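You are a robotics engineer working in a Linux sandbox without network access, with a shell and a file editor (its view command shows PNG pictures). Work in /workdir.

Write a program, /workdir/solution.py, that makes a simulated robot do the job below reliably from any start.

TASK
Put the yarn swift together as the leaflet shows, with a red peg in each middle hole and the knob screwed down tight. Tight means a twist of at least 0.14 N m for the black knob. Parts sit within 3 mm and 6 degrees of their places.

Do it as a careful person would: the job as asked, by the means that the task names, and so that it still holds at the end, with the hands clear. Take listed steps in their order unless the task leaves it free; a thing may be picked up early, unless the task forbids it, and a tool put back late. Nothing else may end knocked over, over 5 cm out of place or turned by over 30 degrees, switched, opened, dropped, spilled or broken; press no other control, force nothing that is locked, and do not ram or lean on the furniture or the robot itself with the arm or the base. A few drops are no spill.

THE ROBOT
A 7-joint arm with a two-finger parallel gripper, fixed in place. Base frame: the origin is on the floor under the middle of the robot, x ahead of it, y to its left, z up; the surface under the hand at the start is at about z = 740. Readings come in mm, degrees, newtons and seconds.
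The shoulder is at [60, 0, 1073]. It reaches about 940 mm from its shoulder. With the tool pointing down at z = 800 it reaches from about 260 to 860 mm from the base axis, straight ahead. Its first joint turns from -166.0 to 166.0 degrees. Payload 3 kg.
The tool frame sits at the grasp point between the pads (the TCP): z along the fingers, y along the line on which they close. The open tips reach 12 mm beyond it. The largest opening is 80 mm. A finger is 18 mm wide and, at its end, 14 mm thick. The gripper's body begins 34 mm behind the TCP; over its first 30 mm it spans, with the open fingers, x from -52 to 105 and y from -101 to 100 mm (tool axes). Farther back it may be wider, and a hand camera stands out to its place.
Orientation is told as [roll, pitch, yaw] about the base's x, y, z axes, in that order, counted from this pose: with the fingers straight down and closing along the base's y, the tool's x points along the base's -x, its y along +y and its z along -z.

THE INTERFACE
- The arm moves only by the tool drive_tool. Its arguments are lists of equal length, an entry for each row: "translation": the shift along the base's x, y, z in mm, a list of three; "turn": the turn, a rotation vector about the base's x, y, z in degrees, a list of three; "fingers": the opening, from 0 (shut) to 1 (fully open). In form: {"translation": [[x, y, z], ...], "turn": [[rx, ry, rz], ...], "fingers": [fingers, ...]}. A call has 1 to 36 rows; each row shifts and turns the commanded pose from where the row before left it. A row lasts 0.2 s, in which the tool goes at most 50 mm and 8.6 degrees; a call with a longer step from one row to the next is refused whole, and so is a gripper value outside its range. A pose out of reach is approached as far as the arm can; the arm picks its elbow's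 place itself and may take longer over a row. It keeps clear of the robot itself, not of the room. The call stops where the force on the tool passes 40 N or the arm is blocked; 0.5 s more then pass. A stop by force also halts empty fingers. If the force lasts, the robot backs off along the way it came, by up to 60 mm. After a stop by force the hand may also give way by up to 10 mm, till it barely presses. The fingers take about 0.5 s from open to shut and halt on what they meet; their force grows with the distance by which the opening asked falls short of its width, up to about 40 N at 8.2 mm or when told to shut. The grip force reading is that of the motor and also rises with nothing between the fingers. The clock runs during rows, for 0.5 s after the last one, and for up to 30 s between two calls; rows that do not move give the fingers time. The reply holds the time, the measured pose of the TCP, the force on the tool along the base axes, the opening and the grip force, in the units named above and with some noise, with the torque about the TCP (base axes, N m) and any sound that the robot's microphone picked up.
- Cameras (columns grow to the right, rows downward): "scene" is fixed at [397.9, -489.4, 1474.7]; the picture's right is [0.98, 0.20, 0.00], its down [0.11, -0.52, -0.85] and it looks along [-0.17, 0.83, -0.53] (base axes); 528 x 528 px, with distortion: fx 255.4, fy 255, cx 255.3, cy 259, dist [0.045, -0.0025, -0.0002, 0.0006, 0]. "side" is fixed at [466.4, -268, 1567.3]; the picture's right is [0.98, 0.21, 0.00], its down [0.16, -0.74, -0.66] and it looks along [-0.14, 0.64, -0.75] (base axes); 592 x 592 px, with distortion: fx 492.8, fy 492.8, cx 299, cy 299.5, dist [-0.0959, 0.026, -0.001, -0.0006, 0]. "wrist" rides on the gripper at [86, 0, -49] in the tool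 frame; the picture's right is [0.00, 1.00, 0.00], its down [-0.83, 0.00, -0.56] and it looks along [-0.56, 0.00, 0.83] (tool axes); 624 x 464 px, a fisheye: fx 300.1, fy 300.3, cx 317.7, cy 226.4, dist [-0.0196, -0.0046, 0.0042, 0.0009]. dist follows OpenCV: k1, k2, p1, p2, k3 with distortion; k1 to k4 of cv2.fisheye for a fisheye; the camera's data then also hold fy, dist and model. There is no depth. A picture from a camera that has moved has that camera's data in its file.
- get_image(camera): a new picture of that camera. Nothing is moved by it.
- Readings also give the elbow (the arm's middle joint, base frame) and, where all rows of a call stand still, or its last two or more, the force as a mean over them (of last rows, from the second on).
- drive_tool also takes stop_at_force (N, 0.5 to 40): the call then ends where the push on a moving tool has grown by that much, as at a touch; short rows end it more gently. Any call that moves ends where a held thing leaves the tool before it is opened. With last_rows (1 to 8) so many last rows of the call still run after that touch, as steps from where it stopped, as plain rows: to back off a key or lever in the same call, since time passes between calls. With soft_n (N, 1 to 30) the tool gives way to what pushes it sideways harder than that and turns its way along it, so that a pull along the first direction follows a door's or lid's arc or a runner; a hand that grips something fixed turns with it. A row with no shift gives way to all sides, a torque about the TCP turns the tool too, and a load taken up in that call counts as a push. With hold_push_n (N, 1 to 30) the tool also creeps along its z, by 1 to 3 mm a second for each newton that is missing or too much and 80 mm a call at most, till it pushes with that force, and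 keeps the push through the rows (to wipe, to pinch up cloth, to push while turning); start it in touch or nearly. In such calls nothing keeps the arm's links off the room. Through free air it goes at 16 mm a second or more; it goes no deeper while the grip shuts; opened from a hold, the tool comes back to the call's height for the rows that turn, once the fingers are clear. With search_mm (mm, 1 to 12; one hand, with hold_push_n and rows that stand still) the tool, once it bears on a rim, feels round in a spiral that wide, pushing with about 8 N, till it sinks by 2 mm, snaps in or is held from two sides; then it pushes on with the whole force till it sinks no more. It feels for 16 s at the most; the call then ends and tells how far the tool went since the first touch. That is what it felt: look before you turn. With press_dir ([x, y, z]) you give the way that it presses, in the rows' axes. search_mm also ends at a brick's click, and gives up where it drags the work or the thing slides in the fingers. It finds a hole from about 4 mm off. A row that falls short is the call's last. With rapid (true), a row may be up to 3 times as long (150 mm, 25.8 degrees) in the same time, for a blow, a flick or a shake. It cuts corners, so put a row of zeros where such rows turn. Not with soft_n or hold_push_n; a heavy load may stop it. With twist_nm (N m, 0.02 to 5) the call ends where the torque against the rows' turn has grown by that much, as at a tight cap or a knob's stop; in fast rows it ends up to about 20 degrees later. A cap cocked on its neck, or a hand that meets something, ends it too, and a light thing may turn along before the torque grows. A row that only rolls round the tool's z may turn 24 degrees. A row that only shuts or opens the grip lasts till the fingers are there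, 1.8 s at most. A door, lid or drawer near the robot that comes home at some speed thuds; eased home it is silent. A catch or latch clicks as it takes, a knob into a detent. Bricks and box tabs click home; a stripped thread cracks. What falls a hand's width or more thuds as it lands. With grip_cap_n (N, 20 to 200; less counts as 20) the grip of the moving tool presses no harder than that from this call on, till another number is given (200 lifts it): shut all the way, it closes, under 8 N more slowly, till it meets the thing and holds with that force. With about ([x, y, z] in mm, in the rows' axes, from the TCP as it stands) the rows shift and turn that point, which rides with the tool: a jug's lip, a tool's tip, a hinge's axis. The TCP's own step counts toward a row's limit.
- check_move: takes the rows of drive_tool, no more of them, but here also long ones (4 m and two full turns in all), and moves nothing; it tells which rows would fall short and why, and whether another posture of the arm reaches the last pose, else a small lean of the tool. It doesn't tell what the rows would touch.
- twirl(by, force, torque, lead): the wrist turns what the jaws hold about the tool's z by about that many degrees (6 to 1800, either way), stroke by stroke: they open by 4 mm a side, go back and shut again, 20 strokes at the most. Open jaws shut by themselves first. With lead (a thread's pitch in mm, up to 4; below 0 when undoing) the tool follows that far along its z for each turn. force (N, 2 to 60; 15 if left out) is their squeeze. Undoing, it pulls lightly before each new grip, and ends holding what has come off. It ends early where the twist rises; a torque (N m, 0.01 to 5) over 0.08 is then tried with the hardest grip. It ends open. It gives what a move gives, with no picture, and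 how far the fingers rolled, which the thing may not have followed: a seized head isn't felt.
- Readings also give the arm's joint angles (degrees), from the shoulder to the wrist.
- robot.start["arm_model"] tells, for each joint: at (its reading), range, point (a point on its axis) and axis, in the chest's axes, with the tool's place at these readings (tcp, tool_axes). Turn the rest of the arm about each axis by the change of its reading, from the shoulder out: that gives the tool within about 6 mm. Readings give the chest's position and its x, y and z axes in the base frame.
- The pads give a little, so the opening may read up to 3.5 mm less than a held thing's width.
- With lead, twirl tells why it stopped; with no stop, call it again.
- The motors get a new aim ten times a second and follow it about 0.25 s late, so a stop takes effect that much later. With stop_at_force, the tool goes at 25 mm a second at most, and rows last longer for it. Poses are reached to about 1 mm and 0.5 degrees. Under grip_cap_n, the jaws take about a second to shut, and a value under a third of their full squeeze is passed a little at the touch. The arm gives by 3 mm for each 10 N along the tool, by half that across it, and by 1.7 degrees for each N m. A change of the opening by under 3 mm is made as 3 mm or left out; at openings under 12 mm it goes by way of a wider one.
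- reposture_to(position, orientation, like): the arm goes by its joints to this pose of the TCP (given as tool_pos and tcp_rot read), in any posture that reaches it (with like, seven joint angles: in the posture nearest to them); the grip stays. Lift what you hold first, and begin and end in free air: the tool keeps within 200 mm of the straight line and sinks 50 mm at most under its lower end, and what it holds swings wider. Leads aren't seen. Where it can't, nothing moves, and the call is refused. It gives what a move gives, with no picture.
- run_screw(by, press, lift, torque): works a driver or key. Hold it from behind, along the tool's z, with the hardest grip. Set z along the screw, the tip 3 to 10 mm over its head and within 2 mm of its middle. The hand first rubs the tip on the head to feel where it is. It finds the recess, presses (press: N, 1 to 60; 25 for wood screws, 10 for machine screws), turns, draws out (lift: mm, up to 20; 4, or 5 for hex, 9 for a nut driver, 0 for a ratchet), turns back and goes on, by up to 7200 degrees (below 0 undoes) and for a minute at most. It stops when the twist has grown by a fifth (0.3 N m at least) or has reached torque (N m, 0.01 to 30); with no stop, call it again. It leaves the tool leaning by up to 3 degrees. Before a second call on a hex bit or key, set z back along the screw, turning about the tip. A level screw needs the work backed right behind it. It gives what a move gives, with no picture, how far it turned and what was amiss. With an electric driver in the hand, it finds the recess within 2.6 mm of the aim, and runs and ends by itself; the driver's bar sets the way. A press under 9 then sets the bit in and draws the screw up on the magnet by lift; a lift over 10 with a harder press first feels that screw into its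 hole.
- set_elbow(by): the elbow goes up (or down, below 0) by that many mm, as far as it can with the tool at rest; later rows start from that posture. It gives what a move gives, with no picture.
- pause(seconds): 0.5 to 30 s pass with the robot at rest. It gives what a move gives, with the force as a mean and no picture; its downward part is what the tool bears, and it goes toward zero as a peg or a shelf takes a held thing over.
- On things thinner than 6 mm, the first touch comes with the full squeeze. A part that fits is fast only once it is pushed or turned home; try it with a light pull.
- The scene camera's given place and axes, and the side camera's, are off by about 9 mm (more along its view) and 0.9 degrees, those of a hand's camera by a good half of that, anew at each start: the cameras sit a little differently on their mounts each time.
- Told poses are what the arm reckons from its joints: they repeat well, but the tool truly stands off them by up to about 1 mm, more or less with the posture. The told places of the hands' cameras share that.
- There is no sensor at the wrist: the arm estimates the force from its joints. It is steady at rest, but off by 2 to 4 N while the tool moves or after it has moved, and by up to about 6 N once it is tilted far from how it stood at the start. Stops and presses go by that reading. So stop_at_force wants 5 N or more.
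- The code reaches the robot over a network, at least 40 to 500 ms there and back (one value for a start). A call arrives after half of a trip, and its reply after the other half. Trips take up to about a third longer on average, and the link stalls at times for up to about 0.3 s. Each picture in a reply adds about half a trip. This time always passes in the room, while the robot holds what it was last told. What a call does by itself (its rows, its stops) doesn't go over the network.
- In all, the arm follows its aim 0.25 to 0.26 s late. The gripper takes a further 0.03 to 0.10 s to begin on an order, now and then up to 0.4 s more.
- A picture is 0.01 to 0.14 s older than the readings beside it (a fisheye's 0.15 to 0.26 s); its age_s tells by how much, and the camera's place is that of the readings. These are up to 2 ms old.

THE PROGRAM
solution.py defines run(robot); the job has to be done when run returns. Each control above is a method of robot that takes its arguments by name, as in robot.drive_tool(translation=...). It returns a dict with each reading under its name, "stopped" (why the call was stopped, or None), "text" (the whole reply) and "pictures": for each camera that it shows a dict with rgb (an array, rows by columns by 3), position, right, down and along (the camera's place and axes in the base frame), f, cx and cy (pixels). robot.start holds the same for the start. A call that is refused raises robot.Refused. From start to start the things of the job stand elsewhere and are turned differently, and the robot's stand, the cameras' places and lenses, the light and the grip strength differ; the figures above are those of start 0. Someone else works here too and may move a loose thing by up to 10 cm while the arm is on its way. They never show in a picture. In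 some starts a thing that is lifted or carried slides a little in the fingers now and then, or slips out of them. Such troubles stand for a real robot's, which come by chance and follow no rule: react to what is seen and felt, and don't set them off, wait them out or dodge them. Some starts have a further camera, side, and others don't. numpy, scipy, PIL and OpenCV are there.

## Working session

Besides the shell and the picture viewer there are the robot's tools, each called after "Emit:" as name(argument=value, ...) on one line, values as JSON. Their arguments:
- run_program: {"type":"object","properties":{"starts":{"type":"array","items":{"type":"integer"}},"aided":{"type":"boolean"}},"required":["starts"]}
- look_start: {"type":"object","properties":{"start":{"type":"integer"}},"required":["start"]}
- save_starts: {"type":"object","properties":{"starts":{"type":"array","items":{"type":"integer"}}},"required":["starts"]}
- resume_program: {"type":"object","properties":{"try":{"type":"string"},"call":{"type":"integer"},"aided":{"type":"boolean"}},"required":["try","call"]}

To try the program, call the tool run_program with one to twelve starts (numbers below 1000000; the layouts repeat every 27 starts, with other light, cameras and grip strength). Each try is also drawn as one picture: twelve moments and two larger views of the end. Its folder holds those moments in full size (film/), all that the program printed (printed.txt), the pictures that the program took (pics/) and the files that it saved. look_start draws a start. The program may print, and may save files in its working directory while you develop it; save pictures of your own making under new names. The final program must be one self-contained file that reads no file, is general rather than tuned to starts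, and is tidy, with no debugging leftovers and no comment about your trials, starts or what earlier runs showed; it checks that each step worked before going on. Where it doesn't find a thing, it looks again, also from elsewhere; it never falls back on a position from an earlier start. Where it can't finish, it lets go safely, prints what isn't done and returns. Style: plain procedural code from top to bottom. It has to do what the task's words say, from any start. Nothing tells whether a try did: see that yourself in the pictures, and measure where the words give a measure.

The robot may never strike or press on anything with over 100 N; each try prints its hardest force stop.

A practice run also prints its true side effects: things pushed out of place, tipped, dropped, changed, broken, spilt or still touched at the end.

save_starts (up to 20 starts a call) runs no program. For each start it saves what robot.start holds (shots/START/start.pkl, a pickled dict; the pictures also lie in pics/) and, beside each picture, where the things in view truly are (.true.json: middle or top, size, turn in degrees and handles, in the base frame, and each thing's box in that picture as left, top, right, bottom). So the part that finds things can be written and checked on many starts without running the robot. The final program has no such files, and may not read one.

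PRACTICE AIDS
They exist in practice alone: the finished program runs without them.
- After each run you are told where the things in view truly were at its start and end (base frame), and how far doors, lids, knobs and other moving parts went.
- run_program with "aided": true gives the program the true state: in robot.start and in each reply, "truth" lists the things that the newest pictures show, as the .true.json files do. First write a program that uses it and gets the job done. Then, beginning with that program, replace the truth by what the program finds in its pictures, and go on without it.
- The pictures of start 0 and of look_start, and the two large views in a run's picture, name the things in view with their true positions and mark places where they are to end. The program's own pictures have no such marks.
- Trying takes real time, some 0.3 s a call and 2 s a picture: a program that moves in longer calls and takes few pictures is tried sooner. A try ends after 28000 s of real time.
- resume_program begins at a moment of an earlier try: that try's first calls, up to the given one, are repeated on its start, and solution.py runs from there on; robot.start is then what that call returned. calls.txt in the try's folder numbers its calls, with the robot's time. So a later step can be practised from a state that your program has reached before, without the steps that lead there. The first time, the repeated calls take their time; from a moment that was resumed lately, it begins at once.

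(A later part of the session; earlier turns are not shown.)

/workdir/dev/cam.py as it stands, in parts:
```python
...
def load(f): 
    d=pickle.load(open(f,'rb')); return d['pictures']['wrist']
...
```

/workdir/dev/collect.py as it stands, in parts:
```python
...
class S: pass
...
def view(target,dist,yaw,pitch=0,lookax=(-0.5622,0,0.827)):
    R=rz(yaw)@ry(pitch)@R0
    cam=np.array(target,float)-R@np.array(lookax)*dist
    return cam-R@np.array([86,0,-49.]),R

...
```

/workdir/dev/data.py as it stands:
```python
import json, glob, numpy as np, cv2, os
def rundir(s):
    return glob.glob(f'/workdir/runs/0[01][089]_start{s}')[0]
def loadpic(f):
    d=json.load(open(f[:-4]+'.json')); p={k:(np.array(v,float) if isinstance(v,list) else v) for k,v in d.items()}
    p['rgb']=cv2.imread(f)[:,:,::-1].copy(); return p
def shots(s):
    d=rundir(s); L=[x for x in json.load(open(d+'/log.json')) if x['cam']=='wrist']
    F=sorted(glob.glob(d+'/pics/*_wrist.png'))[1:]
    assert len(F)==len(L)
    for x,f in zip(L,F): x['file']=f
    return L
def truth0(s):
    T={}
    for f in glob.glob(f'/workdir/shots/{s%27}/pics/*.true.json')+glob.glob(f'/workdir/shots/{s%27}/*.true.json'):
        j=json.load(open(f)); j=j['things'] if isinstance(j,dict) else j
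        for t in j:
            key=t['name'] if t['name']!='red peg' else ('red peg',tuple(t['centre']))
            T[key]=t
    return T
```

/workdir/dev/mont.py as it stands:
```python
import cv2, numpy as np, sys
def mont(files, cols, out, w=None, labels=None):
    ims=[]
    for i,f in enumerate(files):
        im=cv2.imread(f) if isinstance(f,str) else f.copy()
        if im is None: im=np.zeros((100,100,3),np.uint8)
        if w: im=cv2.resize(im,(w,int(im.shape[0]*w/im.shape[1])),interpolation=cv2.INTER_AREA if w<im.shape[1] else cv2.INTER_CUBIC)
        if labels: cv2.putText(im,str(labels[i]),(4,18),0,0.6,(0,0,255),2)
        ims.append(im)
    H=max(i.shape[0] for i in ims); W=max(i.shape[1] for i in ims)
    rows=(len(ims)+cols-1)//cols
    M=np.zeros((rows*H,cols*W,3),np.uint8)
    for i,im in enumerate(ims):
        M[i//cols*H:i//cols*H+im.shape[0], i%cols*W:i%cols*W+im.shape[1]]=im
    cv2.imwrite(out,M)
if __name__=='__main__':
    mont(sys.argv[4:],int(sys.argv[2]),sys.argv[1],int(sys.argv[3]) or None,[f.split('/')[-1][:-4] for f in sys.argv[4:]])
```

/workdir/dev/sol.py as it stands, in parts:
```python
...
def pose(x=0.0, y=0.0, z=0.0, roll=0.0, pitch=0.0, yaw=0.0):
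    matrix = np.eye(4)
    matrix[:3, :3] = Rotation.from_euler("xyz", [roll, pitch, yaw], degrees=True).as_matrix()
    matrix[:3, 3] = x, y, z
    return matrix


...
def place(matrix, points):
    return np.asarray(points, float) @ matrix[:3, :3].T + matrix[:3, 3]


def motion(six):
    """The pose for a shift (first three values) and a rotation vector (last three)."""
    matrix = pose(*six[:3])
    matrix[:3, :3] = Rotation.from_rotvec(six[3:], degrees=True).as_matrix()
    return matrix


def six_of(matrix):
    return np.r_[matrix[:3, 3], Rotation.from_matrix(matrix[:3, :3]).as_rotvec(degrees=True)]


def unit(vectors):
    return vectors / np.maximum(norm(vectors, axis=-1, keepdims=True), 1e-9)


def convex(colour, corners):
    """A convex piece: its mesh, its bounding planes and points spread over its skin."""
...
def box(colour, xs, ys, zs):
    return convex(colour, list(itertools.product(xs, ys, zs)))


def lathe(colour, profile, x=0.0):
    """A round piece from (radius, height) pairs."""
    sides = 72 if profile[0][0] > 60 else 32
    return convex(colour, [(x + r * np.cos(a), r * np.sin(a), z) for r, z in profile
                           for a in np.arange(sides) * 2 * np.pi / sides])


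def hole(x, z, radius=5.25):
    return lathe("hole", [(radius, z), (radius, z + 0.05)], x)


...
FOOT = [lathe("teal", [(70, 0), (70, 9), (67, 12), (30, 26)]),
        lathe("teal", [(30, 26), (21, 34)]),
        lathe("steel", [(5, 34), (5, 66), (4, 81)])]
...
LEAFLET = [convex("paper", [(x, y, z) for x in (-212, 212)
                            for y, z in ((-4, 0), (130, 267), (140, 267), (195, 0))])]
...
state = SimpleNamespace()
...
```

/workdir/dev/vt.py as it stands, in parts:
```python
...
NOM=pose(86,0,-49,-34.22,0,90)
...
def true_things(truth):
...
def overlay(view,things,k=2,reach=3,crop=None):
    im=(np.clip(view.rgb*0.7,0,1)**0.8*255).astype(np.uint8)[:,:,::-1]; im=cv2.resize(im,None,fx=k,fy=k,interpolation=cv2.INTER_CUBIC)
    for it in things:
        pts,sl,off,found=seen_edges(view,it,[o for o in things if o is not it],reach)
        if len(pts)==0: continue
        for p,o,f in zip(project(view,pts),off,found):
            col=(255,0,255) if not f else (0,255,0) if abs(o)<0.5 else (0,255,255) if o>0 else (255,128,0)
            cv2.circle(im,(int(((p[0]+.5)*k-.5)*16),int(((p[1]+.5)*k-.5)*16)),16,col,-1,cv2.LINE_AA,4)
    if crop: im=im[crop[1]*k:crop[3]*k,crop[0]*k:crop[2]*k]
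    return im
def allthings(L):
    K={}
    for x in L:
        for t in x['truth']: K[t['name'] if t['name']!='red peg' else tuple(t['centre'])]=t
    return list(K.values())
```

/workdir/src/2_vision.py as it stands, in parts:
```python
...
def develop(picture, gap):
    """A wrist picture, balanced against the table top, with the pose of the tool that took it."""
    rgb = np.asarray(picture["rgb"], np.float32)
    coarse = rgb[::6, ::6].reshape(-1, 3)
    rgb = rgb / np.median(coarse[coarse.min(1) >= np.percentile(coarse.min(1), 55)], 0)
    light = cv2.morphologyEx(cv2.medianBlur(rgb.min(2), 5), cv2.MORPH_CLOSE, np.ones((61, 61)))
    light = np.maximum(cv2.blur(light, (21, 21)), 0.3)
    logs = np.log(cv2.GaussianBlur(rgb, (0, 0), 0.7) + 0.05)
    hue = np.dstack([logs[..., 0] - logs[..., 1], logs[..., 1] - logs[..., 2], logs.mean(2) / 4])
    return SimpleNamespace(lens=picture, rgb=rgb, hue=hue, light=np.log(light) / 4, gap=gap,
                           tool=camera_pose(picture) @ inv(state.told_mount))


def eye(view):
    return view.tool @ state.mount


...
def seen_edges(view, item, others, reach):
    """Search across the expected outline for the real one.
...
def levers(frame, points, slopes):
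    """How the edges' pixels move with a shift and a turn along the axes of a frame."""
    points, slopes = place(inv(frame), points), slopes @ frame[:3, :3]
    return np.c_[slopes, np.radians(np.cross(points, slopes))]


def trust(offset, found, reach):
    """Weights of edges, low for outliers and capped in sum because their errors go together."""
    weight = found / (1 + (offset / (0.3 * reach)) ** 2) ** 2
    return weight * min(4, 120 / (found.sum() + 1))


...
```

View /workdir/view/a.png

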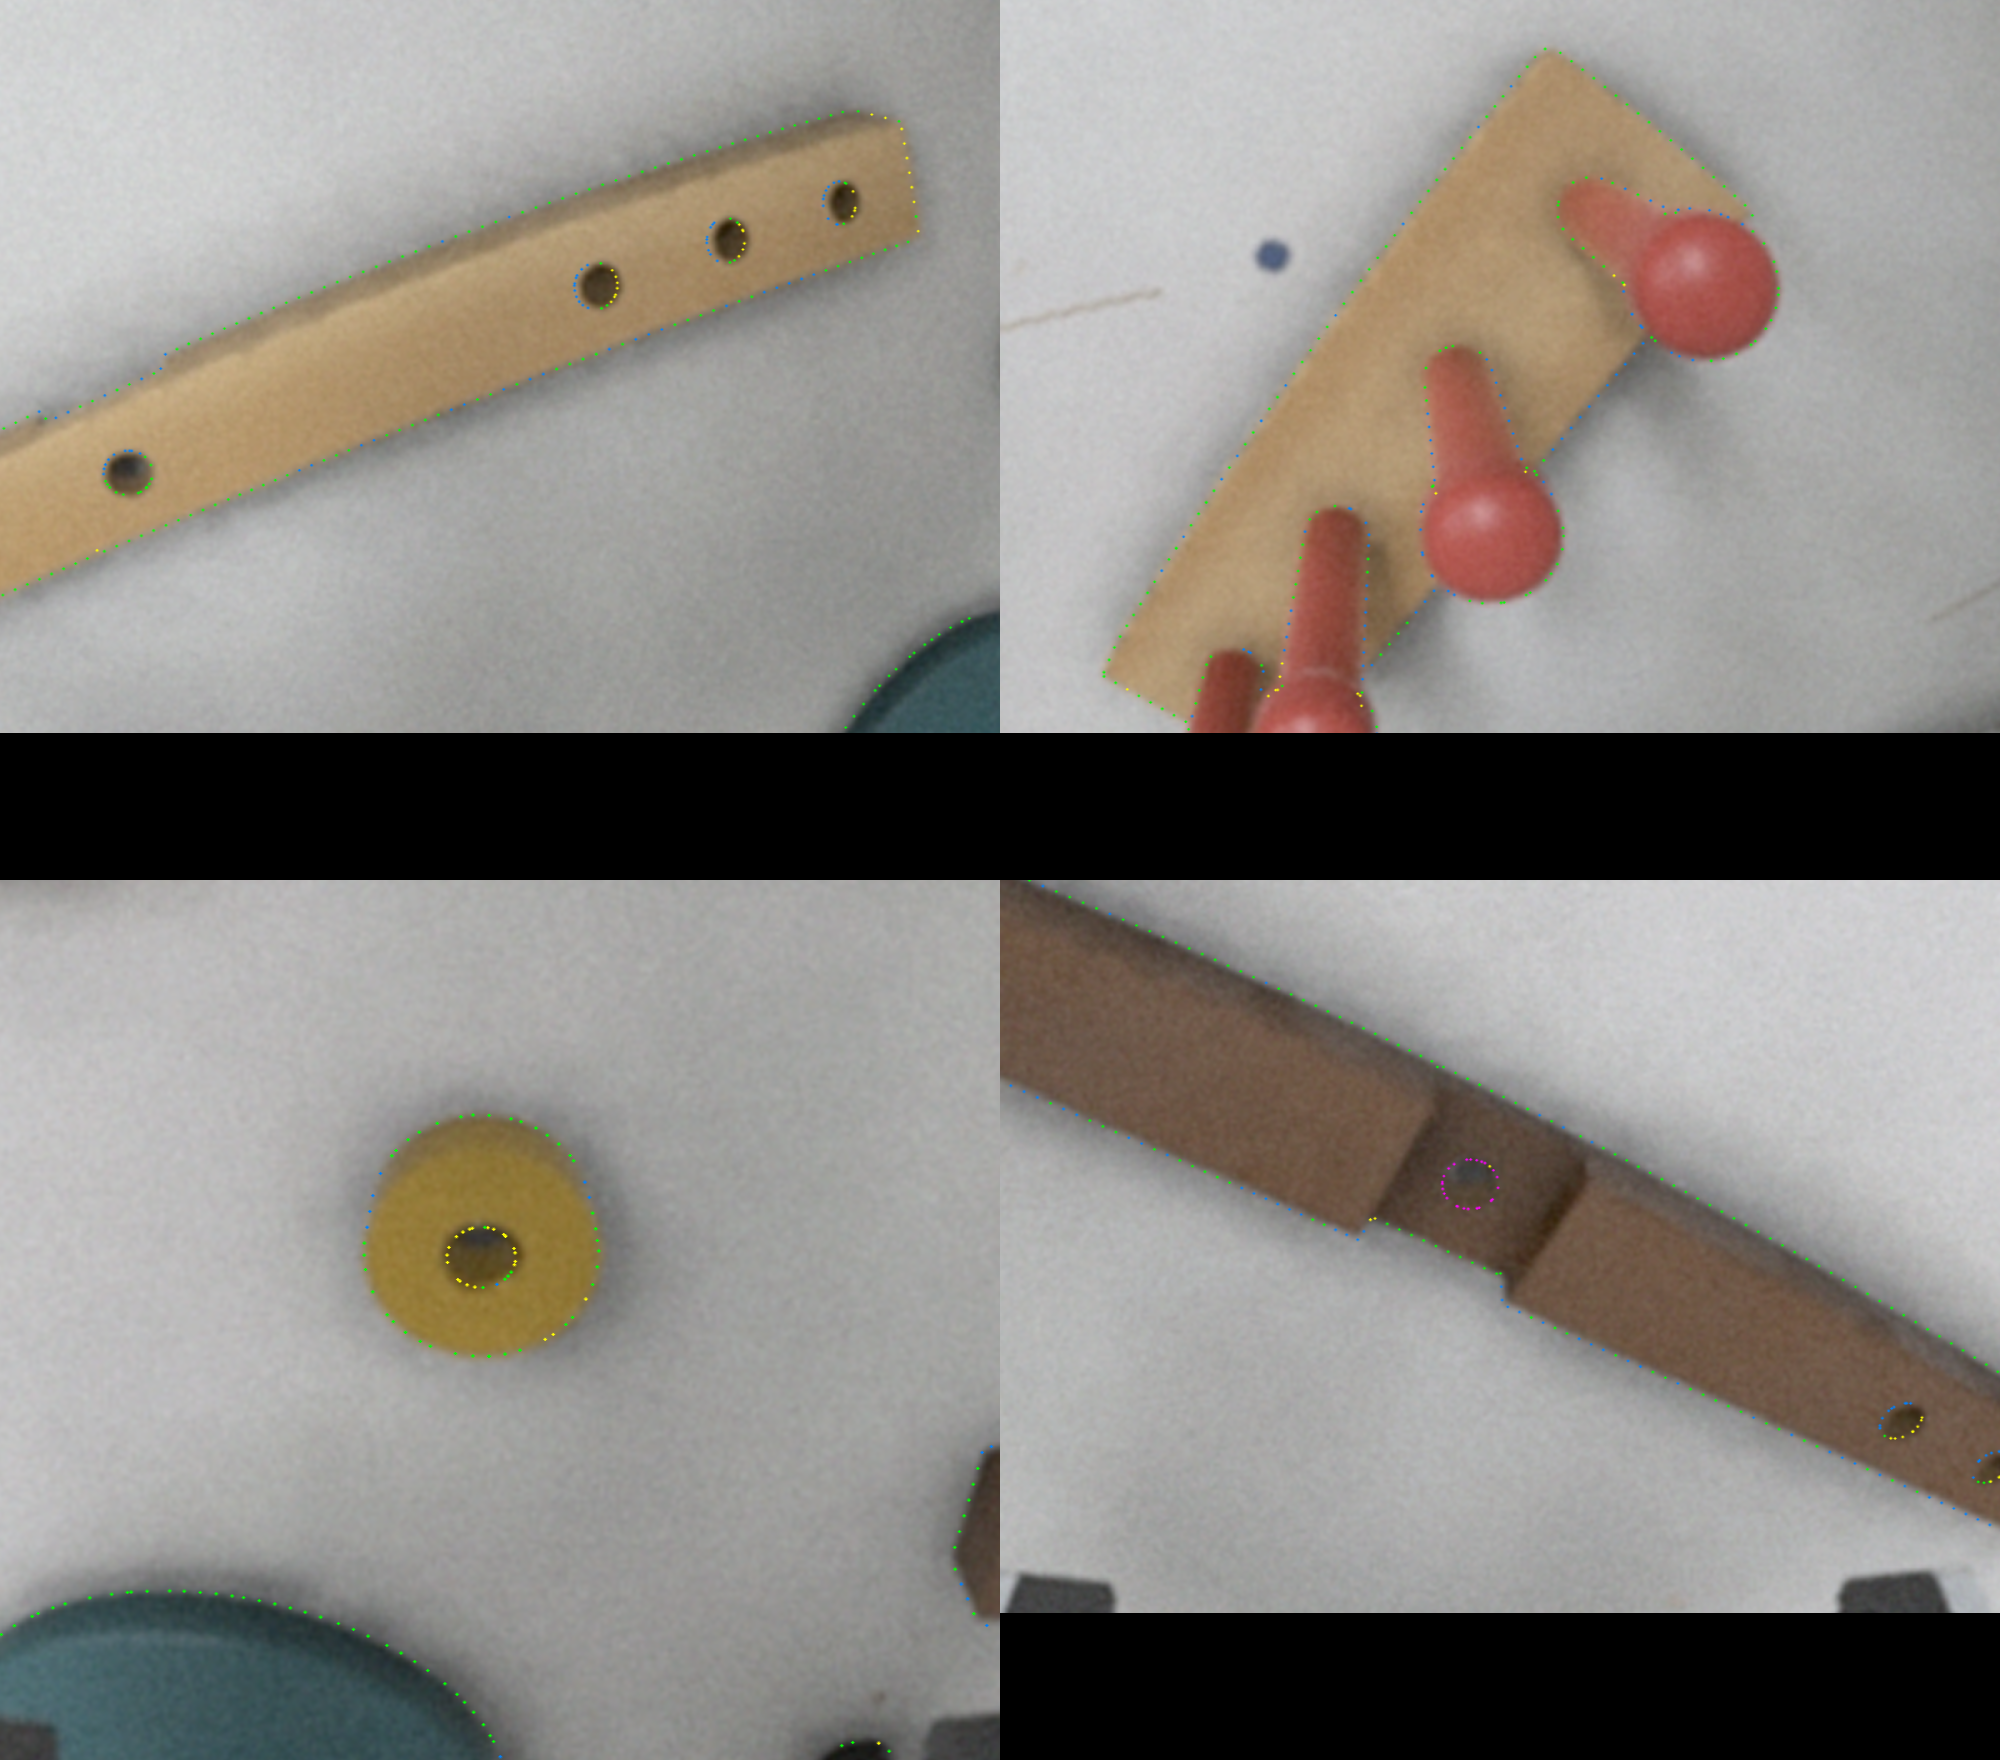

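```bash
cd /workdir; python3 - <<'EOF'
import re
s=open('src/2_vision.py').read()
s=s.replace("return SimpleNamespace(lens=picture, rgb=rgb, hue=hue,","return SimpleNamespace(lens=picture, rgb=rgb ** 2.2, hue=hue,")
open('src/2_vision.py','w').write(s)
s=open('dev/vt.py').read()
s=s.replace("np.clip(view.rgb*0.7,0,1)**0.8","np.clip(view.rgb**(1/2.2)*0.7,0,1)**0.8")
open('dev/vt.py','w').write(s)
EOF
cat > dev/dims.py <<'EOF'
from vt import *
import pickle
C=pickle.load(open('dev/cal.pkl','rb'))
PROF={'swift foot':[[(70,0),(70,9),(67,12),(30,26)],[(30,26),(21,34)]],
 'brass collar':[[(18,0),(18,14)]],
 'black knob':[[(10,0),(10,12)],[(16,12),(16,28),(14.5,30)]],
 'red peg':[[(8,15),(8,92)],[(8,91),(11,96),(11,103),(8,107),(3,108)]]}
par={'bias':0,'h110':110,'h145':145,'h180':180,'hr':5.25,'hrd':5.25,'hc':5.25,'hcol':5.25,'L':205,'W':15,'Wb':15,'H':20,'Z0':0,'bL':100,'bW':30,'bH':18,'notch':15}
for n,ps in PROF.items():
    for i,p in enumerate(ps):
        for j,(r,z) in enumerate(p): par[(n,i,j,'r')]=r; par[(n,i,j,'z')]=z
keys=list(par); ix={k:i for i,k in enumerate(keys)}; v0=np.array([par[k] for k in keys],float); val=v0.copy()
sig=np.array([1.0 if isinstance(k,str) else 2.0 for k in keys])
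for k in (('swift foot',0,0,'z'),('brass collar',0,0,'z'),('black knob',0,0,'z'),('brass collar',0,1,'z'),('black knob',1,2,'z'),('red peg',1,4,'z'),('swift foot',1,1,'z'),'H','bH','Z0'): sig[ix[k]]=0.01
g=lambda k:val[ix[k]]
def prof(n): return [[(g((n,i,j,'r')),g((n,i,j,'z'))) for j in range(len(p))] for i,p in enumerate(PROF[n])]
def build():
    M={}
    M['swift foot']=[lathe('teal',p) for p in prof('swift foot')]+FOOT[-1:]
    M['brass collar']=[lathe('brass',p) for p in prof('brass collar')]+[hole(0,14,g('hcol'))]
    M['black knob']=[lathe('black',p) for p in prof('black knob')]
    M['red peg']=[lathe('red',p) for p in prof('red peg')]
    hs=[sg*g(k) for k in('h110','h145','h180') for sg in(1,-1)]
    def bx(c,xs,zs):
        w=lambda z: g('Wb')+(g('W')-g('Wb'))*z/20
        return convex(c,[(x,y*w(z),z) for x in xs for y in(1,-1) for z in zs])
    L,N=g('L'),g('notch')
    M['dark lower arm']=[bx('dark',(-L,-N),(0,20)),bx('dark',(N,L),(0,20)),bx('dark',(-N,N),(0,10))]+[hole(x,20,g('hrd')) for x in hs]
    M['pale upper arm']=[bx('pale',(-L,-N),(0,20)),bx('pale',(N,L),(0,20)),bx('pale',(-N,N),(10,20)),hole(0,20,g('hc'))]+[hole(x,20,g('hr')) for x in hs]
    M['peg block']=[box('pale',(-g('bL'),g('bL')),(-g('bW'),g('bW')),(0,18))]; M['leaflet']=LEAFLET
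    return M
def drows(it,pts,sl):
    X=place(inv(it.pose),pts); S=sl@it.pose[:3,:3]; R=np.zeros((len(X),len(keys))); R[:,ix['bias']]=1; n=it.name
    if n in PROF:
        r=np.hypot(X[:,0],X[:,1]); sr=(S[:,0]*X[:,0]+S[:,1]*X[:,1])/(r+1e-9); P=np.c_[r,X[:,2]]
        segs=[(i,j,np.array(p[j]),np.array(p[j+1])) for i,p in enumerate(prof(n)) for j in range(len(p)-1)]
        T=np.array([np.clip((P-a)@(b-a)/((b-a)@(b-a)),0,1) for _,_,a,b in segs]); D=np.array([norm(P-a-t[:,None]*(b-a),axis=1) for (_,_,a,b),t in zip(segs,T)]); k=D.argmin(0)
        for m,(i,j,a,b) in enumerate(segs):
            w=(k==m)&(D[m]<1)
            for jj,t in ((j,1-T[m]),(j+1,T[m])): R[w,ix[(n,i,jj,'r')]]+=(t*sr)[w]; R[w,ix[(n,i,jj,'z')]]+=(t*S[:,2])[w]
        if n=='brass collar': w=r<8; R[w,ix['hcol']]=sr[w]
    elif n=='peg block':
        R[:,ix['bL']]=S[:,0]*X[:,0]/100; R[:,ix['bW']]=S[:,1]*X[:,1]/30
    else:
        ish=(np.abs(X[:,1])<7)&(np.abs(X[:,0])<195)&(X[:,2]>19.9)&(np.abs(np.abs(X[:,0])-15)>1); sg=np.sign(X[:,0])
        for k in('h110','h145','h180'):
            w=ish&(np.abs(np.abs(X[:,0])-g(k))<8); R[w,ix[k]]=(S[:,0]*sg)[w]; R[w,ix['hr' if n[0]=='p' else 'hrd']]=(S[:,:2]*unit(X[:,:2]-np.c_[sg*g(k),0*sg])).sum(1)[w]
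        w=ish&(np.abs(X[:,0])<8); R[w,ix['hc']]=(S[:,:2]*unit(X[:,:2])).sum(1)[w]
        o=~ish; R[o,ix['L']]=(S[:,0]*sg*(np.abs(X[:,0])>200))[o]; R[o,ix['notch']]=(S[:,0]*sg*(np.abs(X[:,0])<20))[o]
        R[o,ix['W']]=(S[:,1]*X[:,1]/15*X[:,2]/20)[o]; R[o,ix['Wb']]=(S[:,1]*X[:,1]/15*(1-X[:,2]/20))[o]
    return R
D={}
for s in list(range(27,54,2))+[28]:
    L=shots(s); T=true_things(allthings(L)); V=[develop(loadpic(x['file']),80) for x in L[2:]]
    for v in V: v.light=None; v.lens['rgb']=None
    D[s]=SimpleNamespace(V=V,T=T,P0=[t.pose for t in T],tools=[v.tool for v in V],mount=C[s][0],moved=None)
for itn,reach in enumerate((8,5,4,3,3,3,3)):
    M=build(); NG=np.diag(1/sig**2); pg=-NG@(val-v0); back=[]; allr=[]
    for s,d in D.items():
        for t in d.T: t.pieces=M[t.name]
        items=[t for t in d.T if t.name!='leaflet']; P0=[p for p,t in zip(d.P0,d.T) if t.name!='leaflet']
        play=np.r_[10,10,10,1,1,1,np.concatenate([[.6,.6,.01,.01,.01,1] if t.name!='red peg' else [.6,.6,.2,.1,.1,.01] for t in items]),np.tile((0.6,0.6,0.6,.1,.1,.1),len(d.V))]; n=len(play)
        if d.moved is None: d.moved=np.zeros(n)
        state.mount=d.mount@motion(d.moved[:6])
        for i,it in enumerate(items): it.pose=P0[i]@motion(d.moved[6+6*i:12+6*i])
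        for j,v in enumerate(d.V): k=6+6*len(items)+6*j; v.tool=d.tools[j]@motion(d.moved[k:k+6])
        N=np.zeros((n+len(keys),)*2); p=np.zeros(n+len(keys)); N[:n,:n]=np.diag(1/play**2); p[:n]=-d.moved/play**2
        for j,v in enumerate(d.V):
            for i,it in enumerate(items):
                pts,sl,off,fo=seen_edges(v,it,[o for o in d.T if o is not it],reach)
                if not len(pts): continue
                off=off-g('bias'); k=6+6*len(items)+6*j
                R=np.c_[-levers(eye(v),pts,sl),levers(it.pose,pts,sl),-levers(v.tool,pts,sl),drows(it,pts,sl)]; idx=np.r_[0:6,6+6*i:12+6*i,k:k+6,n:n+len(keys)]
                W=R.T*trust(off,fo,reach); N[np.ix_(idx,idx)]+=W@R; p[idx]+=W@off; allr.append(off[fo])
        A=np.linalg.solve(N[:n,:n],np.c_[N[:n,n:],p[:n]]); NG+=N[n:,n:]-N[n:,:n]@A[:,:-1]; pg+=p[n:]-N[n:,:n]@A[:,-1]; back.append((d,A))
    st=np.linalg.solve(NG,pg) if itn>0 else 0*pg; val+=st
    for d,A in back: d.moved+=A[:,-1]-A[:,:-1]@st
    print(itn,'mad',np.median(np.abs(np.concatenate(allr))).round(3),flush=True)
print({k:round(float(g(k)),2) for k in keys if isinstance(k,str)})
for n in PROF: print(n,[np.round(p,2).tolist() for p in prof(n)])
for s,d in D.items():
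    vm=d.moved[-6*len(d.V):].reshape(-1,6); print(s,six_of(inv(NOM)@d.mount@motion(d.moved[:6])),vm.mean(0),vm.std(0))
pickle.dump({s:d.mount@motion(d.moved[:6]) for s,d in D.items()},open('dev/mounts.pkl','wb'))
EOF
time dev/py dev/dims.py
```

```text
0 mad 0.81
1 mad 0.347
2 mad 0.213
3 mad 0.201
4 mad 0.197
5 mad 0.198
6 mad 0.197
{'bias': 0.04, 'h110': 110.08, 'h145': 145.11, 'h180': 180.11, 'hr': 5.15, 'hrd': 5.1, 'hc': 5.27, 'hcol': 5.78, 'L': 204.61, 'W': 14.62, 'Wb': 14.68, 'H': 20.0, 'Z0': 0.0, 'bL': 99.65, 'bW': 29.57, 'bH': 18.0, 'notch': 15.13}
swift foot [[[68.94, 0.02], [69.92, 10.33], [69.38, 13.39], [30.28, 29.98]], [[29.38, 25.44], [22.4, 34.0]]]
brass collar [[[17.92, -0.01], [18.32, 14.01]]]
black knob [[[10.05, -0.0], [15.59, 18.83]], [[15.88, 13.23], [16.73, 26.63], [13.89, 30.0]]]
red peg [[[7.51, 14.5], [8.09, 106.36]], [[6.78, 84.08], [10.83, 94.52], [10.79, 103.06], [9.07, 105.51], [5.25, 108.0]]]
27 [-1.88  1.61 -5.44 -0.43  0.21 -0.13] [ 0.  0.  0.  0. -0. -0.] [0.32 0.45 0.29 0.07 0.06 0.1 ]
29 [-1.2   1.11  8.65 -0.8  -0.22  0.55] [ 0.  0. -0.  0.  0. -0.] [0.43 0.58 0.47 0.18 0.08 0.13]
31 [ 4.32 -0.38  4.17 -0.34 -0.07  0.18] [ 0. -0.  0.  0. -0.  0.] [0.23 0.43 0.22 0.05 0.04 0.08]
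33 [ 6.31 -1.02  3.87  0.15  0.37  0.16] [ 0. -0. -0. -0.  0. -0.] [0.46 0.37 0.37 0.08 0.15 0.17]
35 [-2.68 -0.36 -2.12 -0.33 -0.14 -0.17] [-0.  0. -0.  0. -0.  0.] [0.27 0.3  0.21 0.05 0.05 0.07]
37 [-0.5  -2.55 -1.26 -0.21  0.05  0.22] [-0.  0. -0.  0.  0.  0.] [0.38 0.42 0.33 0.1  0.07 0.07]
39 [ 2.9  -2.87  3.5  -0.47  0.31  0.74] [-0.  0.  0. -0.  0. -0.] [0.31 0.46 0.31 0.09 0.06 0.09]
41 [ 2.36 -0.72  4.13  0.06  0.65  0.45] [ 0. -0.  0.  0. -0.  0.] [0.31 0.37 0.24 0.05 0.04 0.09]
43 [ -1.73  -1.97 -11.22  -0.02  -0.01   0.47] [-0.  0.  0.  0.  0.  0.] [0.4  0.37 0.32 0.06 0.06 0.07]
45 [-1.48  4.34  0.62  0.03 -0.48  0.1 ] [ 0. -0. -0. -0. -0. -0.] [0.34 0.41 0.44 0.12 0.08 0.09]
47 [ 2.02 -2.68  2.34 -0.24 -0.08 -0.07] [-0.  0.  0.  0.  0. -0.] [0.25 0.34 0.4  0.08 0.05 0.05]
49 [ 1.99  1.93 -7.13 -0.41 -0.38  0.05] [-0. -0. -0. -0. -0. -0.] [0.55 0.59 0.32 0.09 0.12 0.1 ]
51 [-0.84  5.23 -7.83 -0.23  0.22 -0.31] [ 0.  0.  0. -0. -0. -0.] [0.41 0.72 0.43 0.06 0.06 0.13]
53 [-0.16  2.11 13.09  0.2  -0.05 -0.04] [-0. -0.  0. -0.  0. -0.] [0.37 0.6  0.52 0.2  0.11 0.11]
28 [-5.84  1.44 -8.59  0.49  0.32 -0.33] [ 0.  0. -0. -0.  0. -0.] [0.21 0.32 0.31 0.05 0.04 0.04]
real	0m47.202s
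user	0m45.547s
sys	0m1.505s
```

```bash
cd /workdir; python3 - <<'EOF'
s=open('dev/dims.py').read()
s=s.replace("""        return convex(c,[(x,y*w(z),z) for x in xs for y in(1,-1) for z in zs])""","""        B=float(sys.argv[1]); ins=lambda x:x-np.sign(x)*B*(abs(x)>100); inz=lambda z:z+B*(z==0)-B*(z==20)
        return convex(c,[q for x in xs for y in(1,-1) for z in zs for q in ((x,y*(w(z)-B),inz(z)),(ins(x),y*w(z),inz(z)),(ins(x),y*(w(z)-B),z))])""")
s=s.replace("[[(70,0),(70,9),(67,12),(30,26)],[(30,26),(21,34)]]","[[(69,0),(70,10.3),(69,13),(30,27)],[(29,27),(22.4,34)]]")
s=s.replace("[[(10,0),(10,12)],[(16,12),(16,28),(14.5,30)]]","[[(10.3,0),(10.5,10)],[(11,9),(15.9,13.2),(16.6,26.6),(13.9,30)]]")
s=s.replace("[[(8,15),(8,92)],[(8,91),(11,96),(11,103),(8,107),(3,108)]]","[[(7.5,14.5),(8,90)],[(8,88),(10.85,94.5),(10.8,103),(9,105.5),(5.2,108)]]")
s=s.replace("('black knob',1,2,'z')","('black knob',1,3,'z'),('red peg',0,1,'z'),('red peg',1,0,'r'),('black knob',0,1,'z'),('black knob',1,0,'r')")
s=s.replace("for s,d in D.items():\n    vm=","for s,d in []:\n    vm=")
open('dev/dims.py','w').write(s)
EOF
(dev/py dev/dims.py 0.6 | tail -6) & (sleep 1; dev/py dev/dims.py 1.2 | tail -6); wait
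```

```text
6 mad 0.187
{'bias': 0.04, 'h110': 110.05, 'h145': 145.08, 'h180': 180.08, 'hr': 5.15, 'hrd': 5.11, 'hc': 5.26, 'hcol': 5.77, 'L': 204.95, 'W': 14.8, 'Wb': 14.9, 'H': 20.0, 'Z0': 0.0, 'bL': 99.63, 'bW': 29.56, 'bH': 18.0, 'notch': 15.22}
swift foot [[[68.95, 0.02], [69.96, 11.24], [69.07, 13.65], [29.82, 30.25]], [[28.64, 26.66], [22.42, 34.0]]]
brass collar [[[17.91, -0.01], [18.31, 14.01]]]
black knob [[[10.08, -0.0], [11.96, 10.0]], [[11.0, 8.77], [15.86, 13.33], [16.72, 26.54], [13.85, 30.0]]]
red peg [[[7.52, 14.5], [7.94, 90.0]], [[8.0, 87.31], [10.78, 94.32], [10.86, 102.57], [9.81, 104.67], [5.17, 108.0]]]
6 mad 0.201
{'bias': 0.07, 'h110': 110.04, 'h145': 145.06, 'h180': 180.06, 'hr': 5.12, 'hrd': 5.08, 'hc': 5.24, 'hcol': 5.73, 'L': 205.28, 'W': 14.96, 'Wb': 15.09, 'H': 20.0, 'Z0': 0.0, 'bL': 99.59, 'bW': 29.53, 'bH': 18.0, 'notch': 15.32}
swift foot [[[68.92, 0.02], [69.93, 11.17], [69.04, 13.63], [29.83, 30.16]], [[28.56, 26.62], [22.35, 34.0]]]
brass collar [[[17.87, -0.01], [18.27, 14.01]]]
black knob [[[10.04, -0.0], [11.98, 10.0]], [[11.0, 8.87], [15.86, 13.44], [16.69, 26.55], [13.81, 30.0]]]
red peg [[[7.5, 14.48], [7.92, 90.0]], [[7.99, 87.11], [10.77, 94.36], [10.84, 102.54], [9.79, 104.62], [5.03, 108.0]]]
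```

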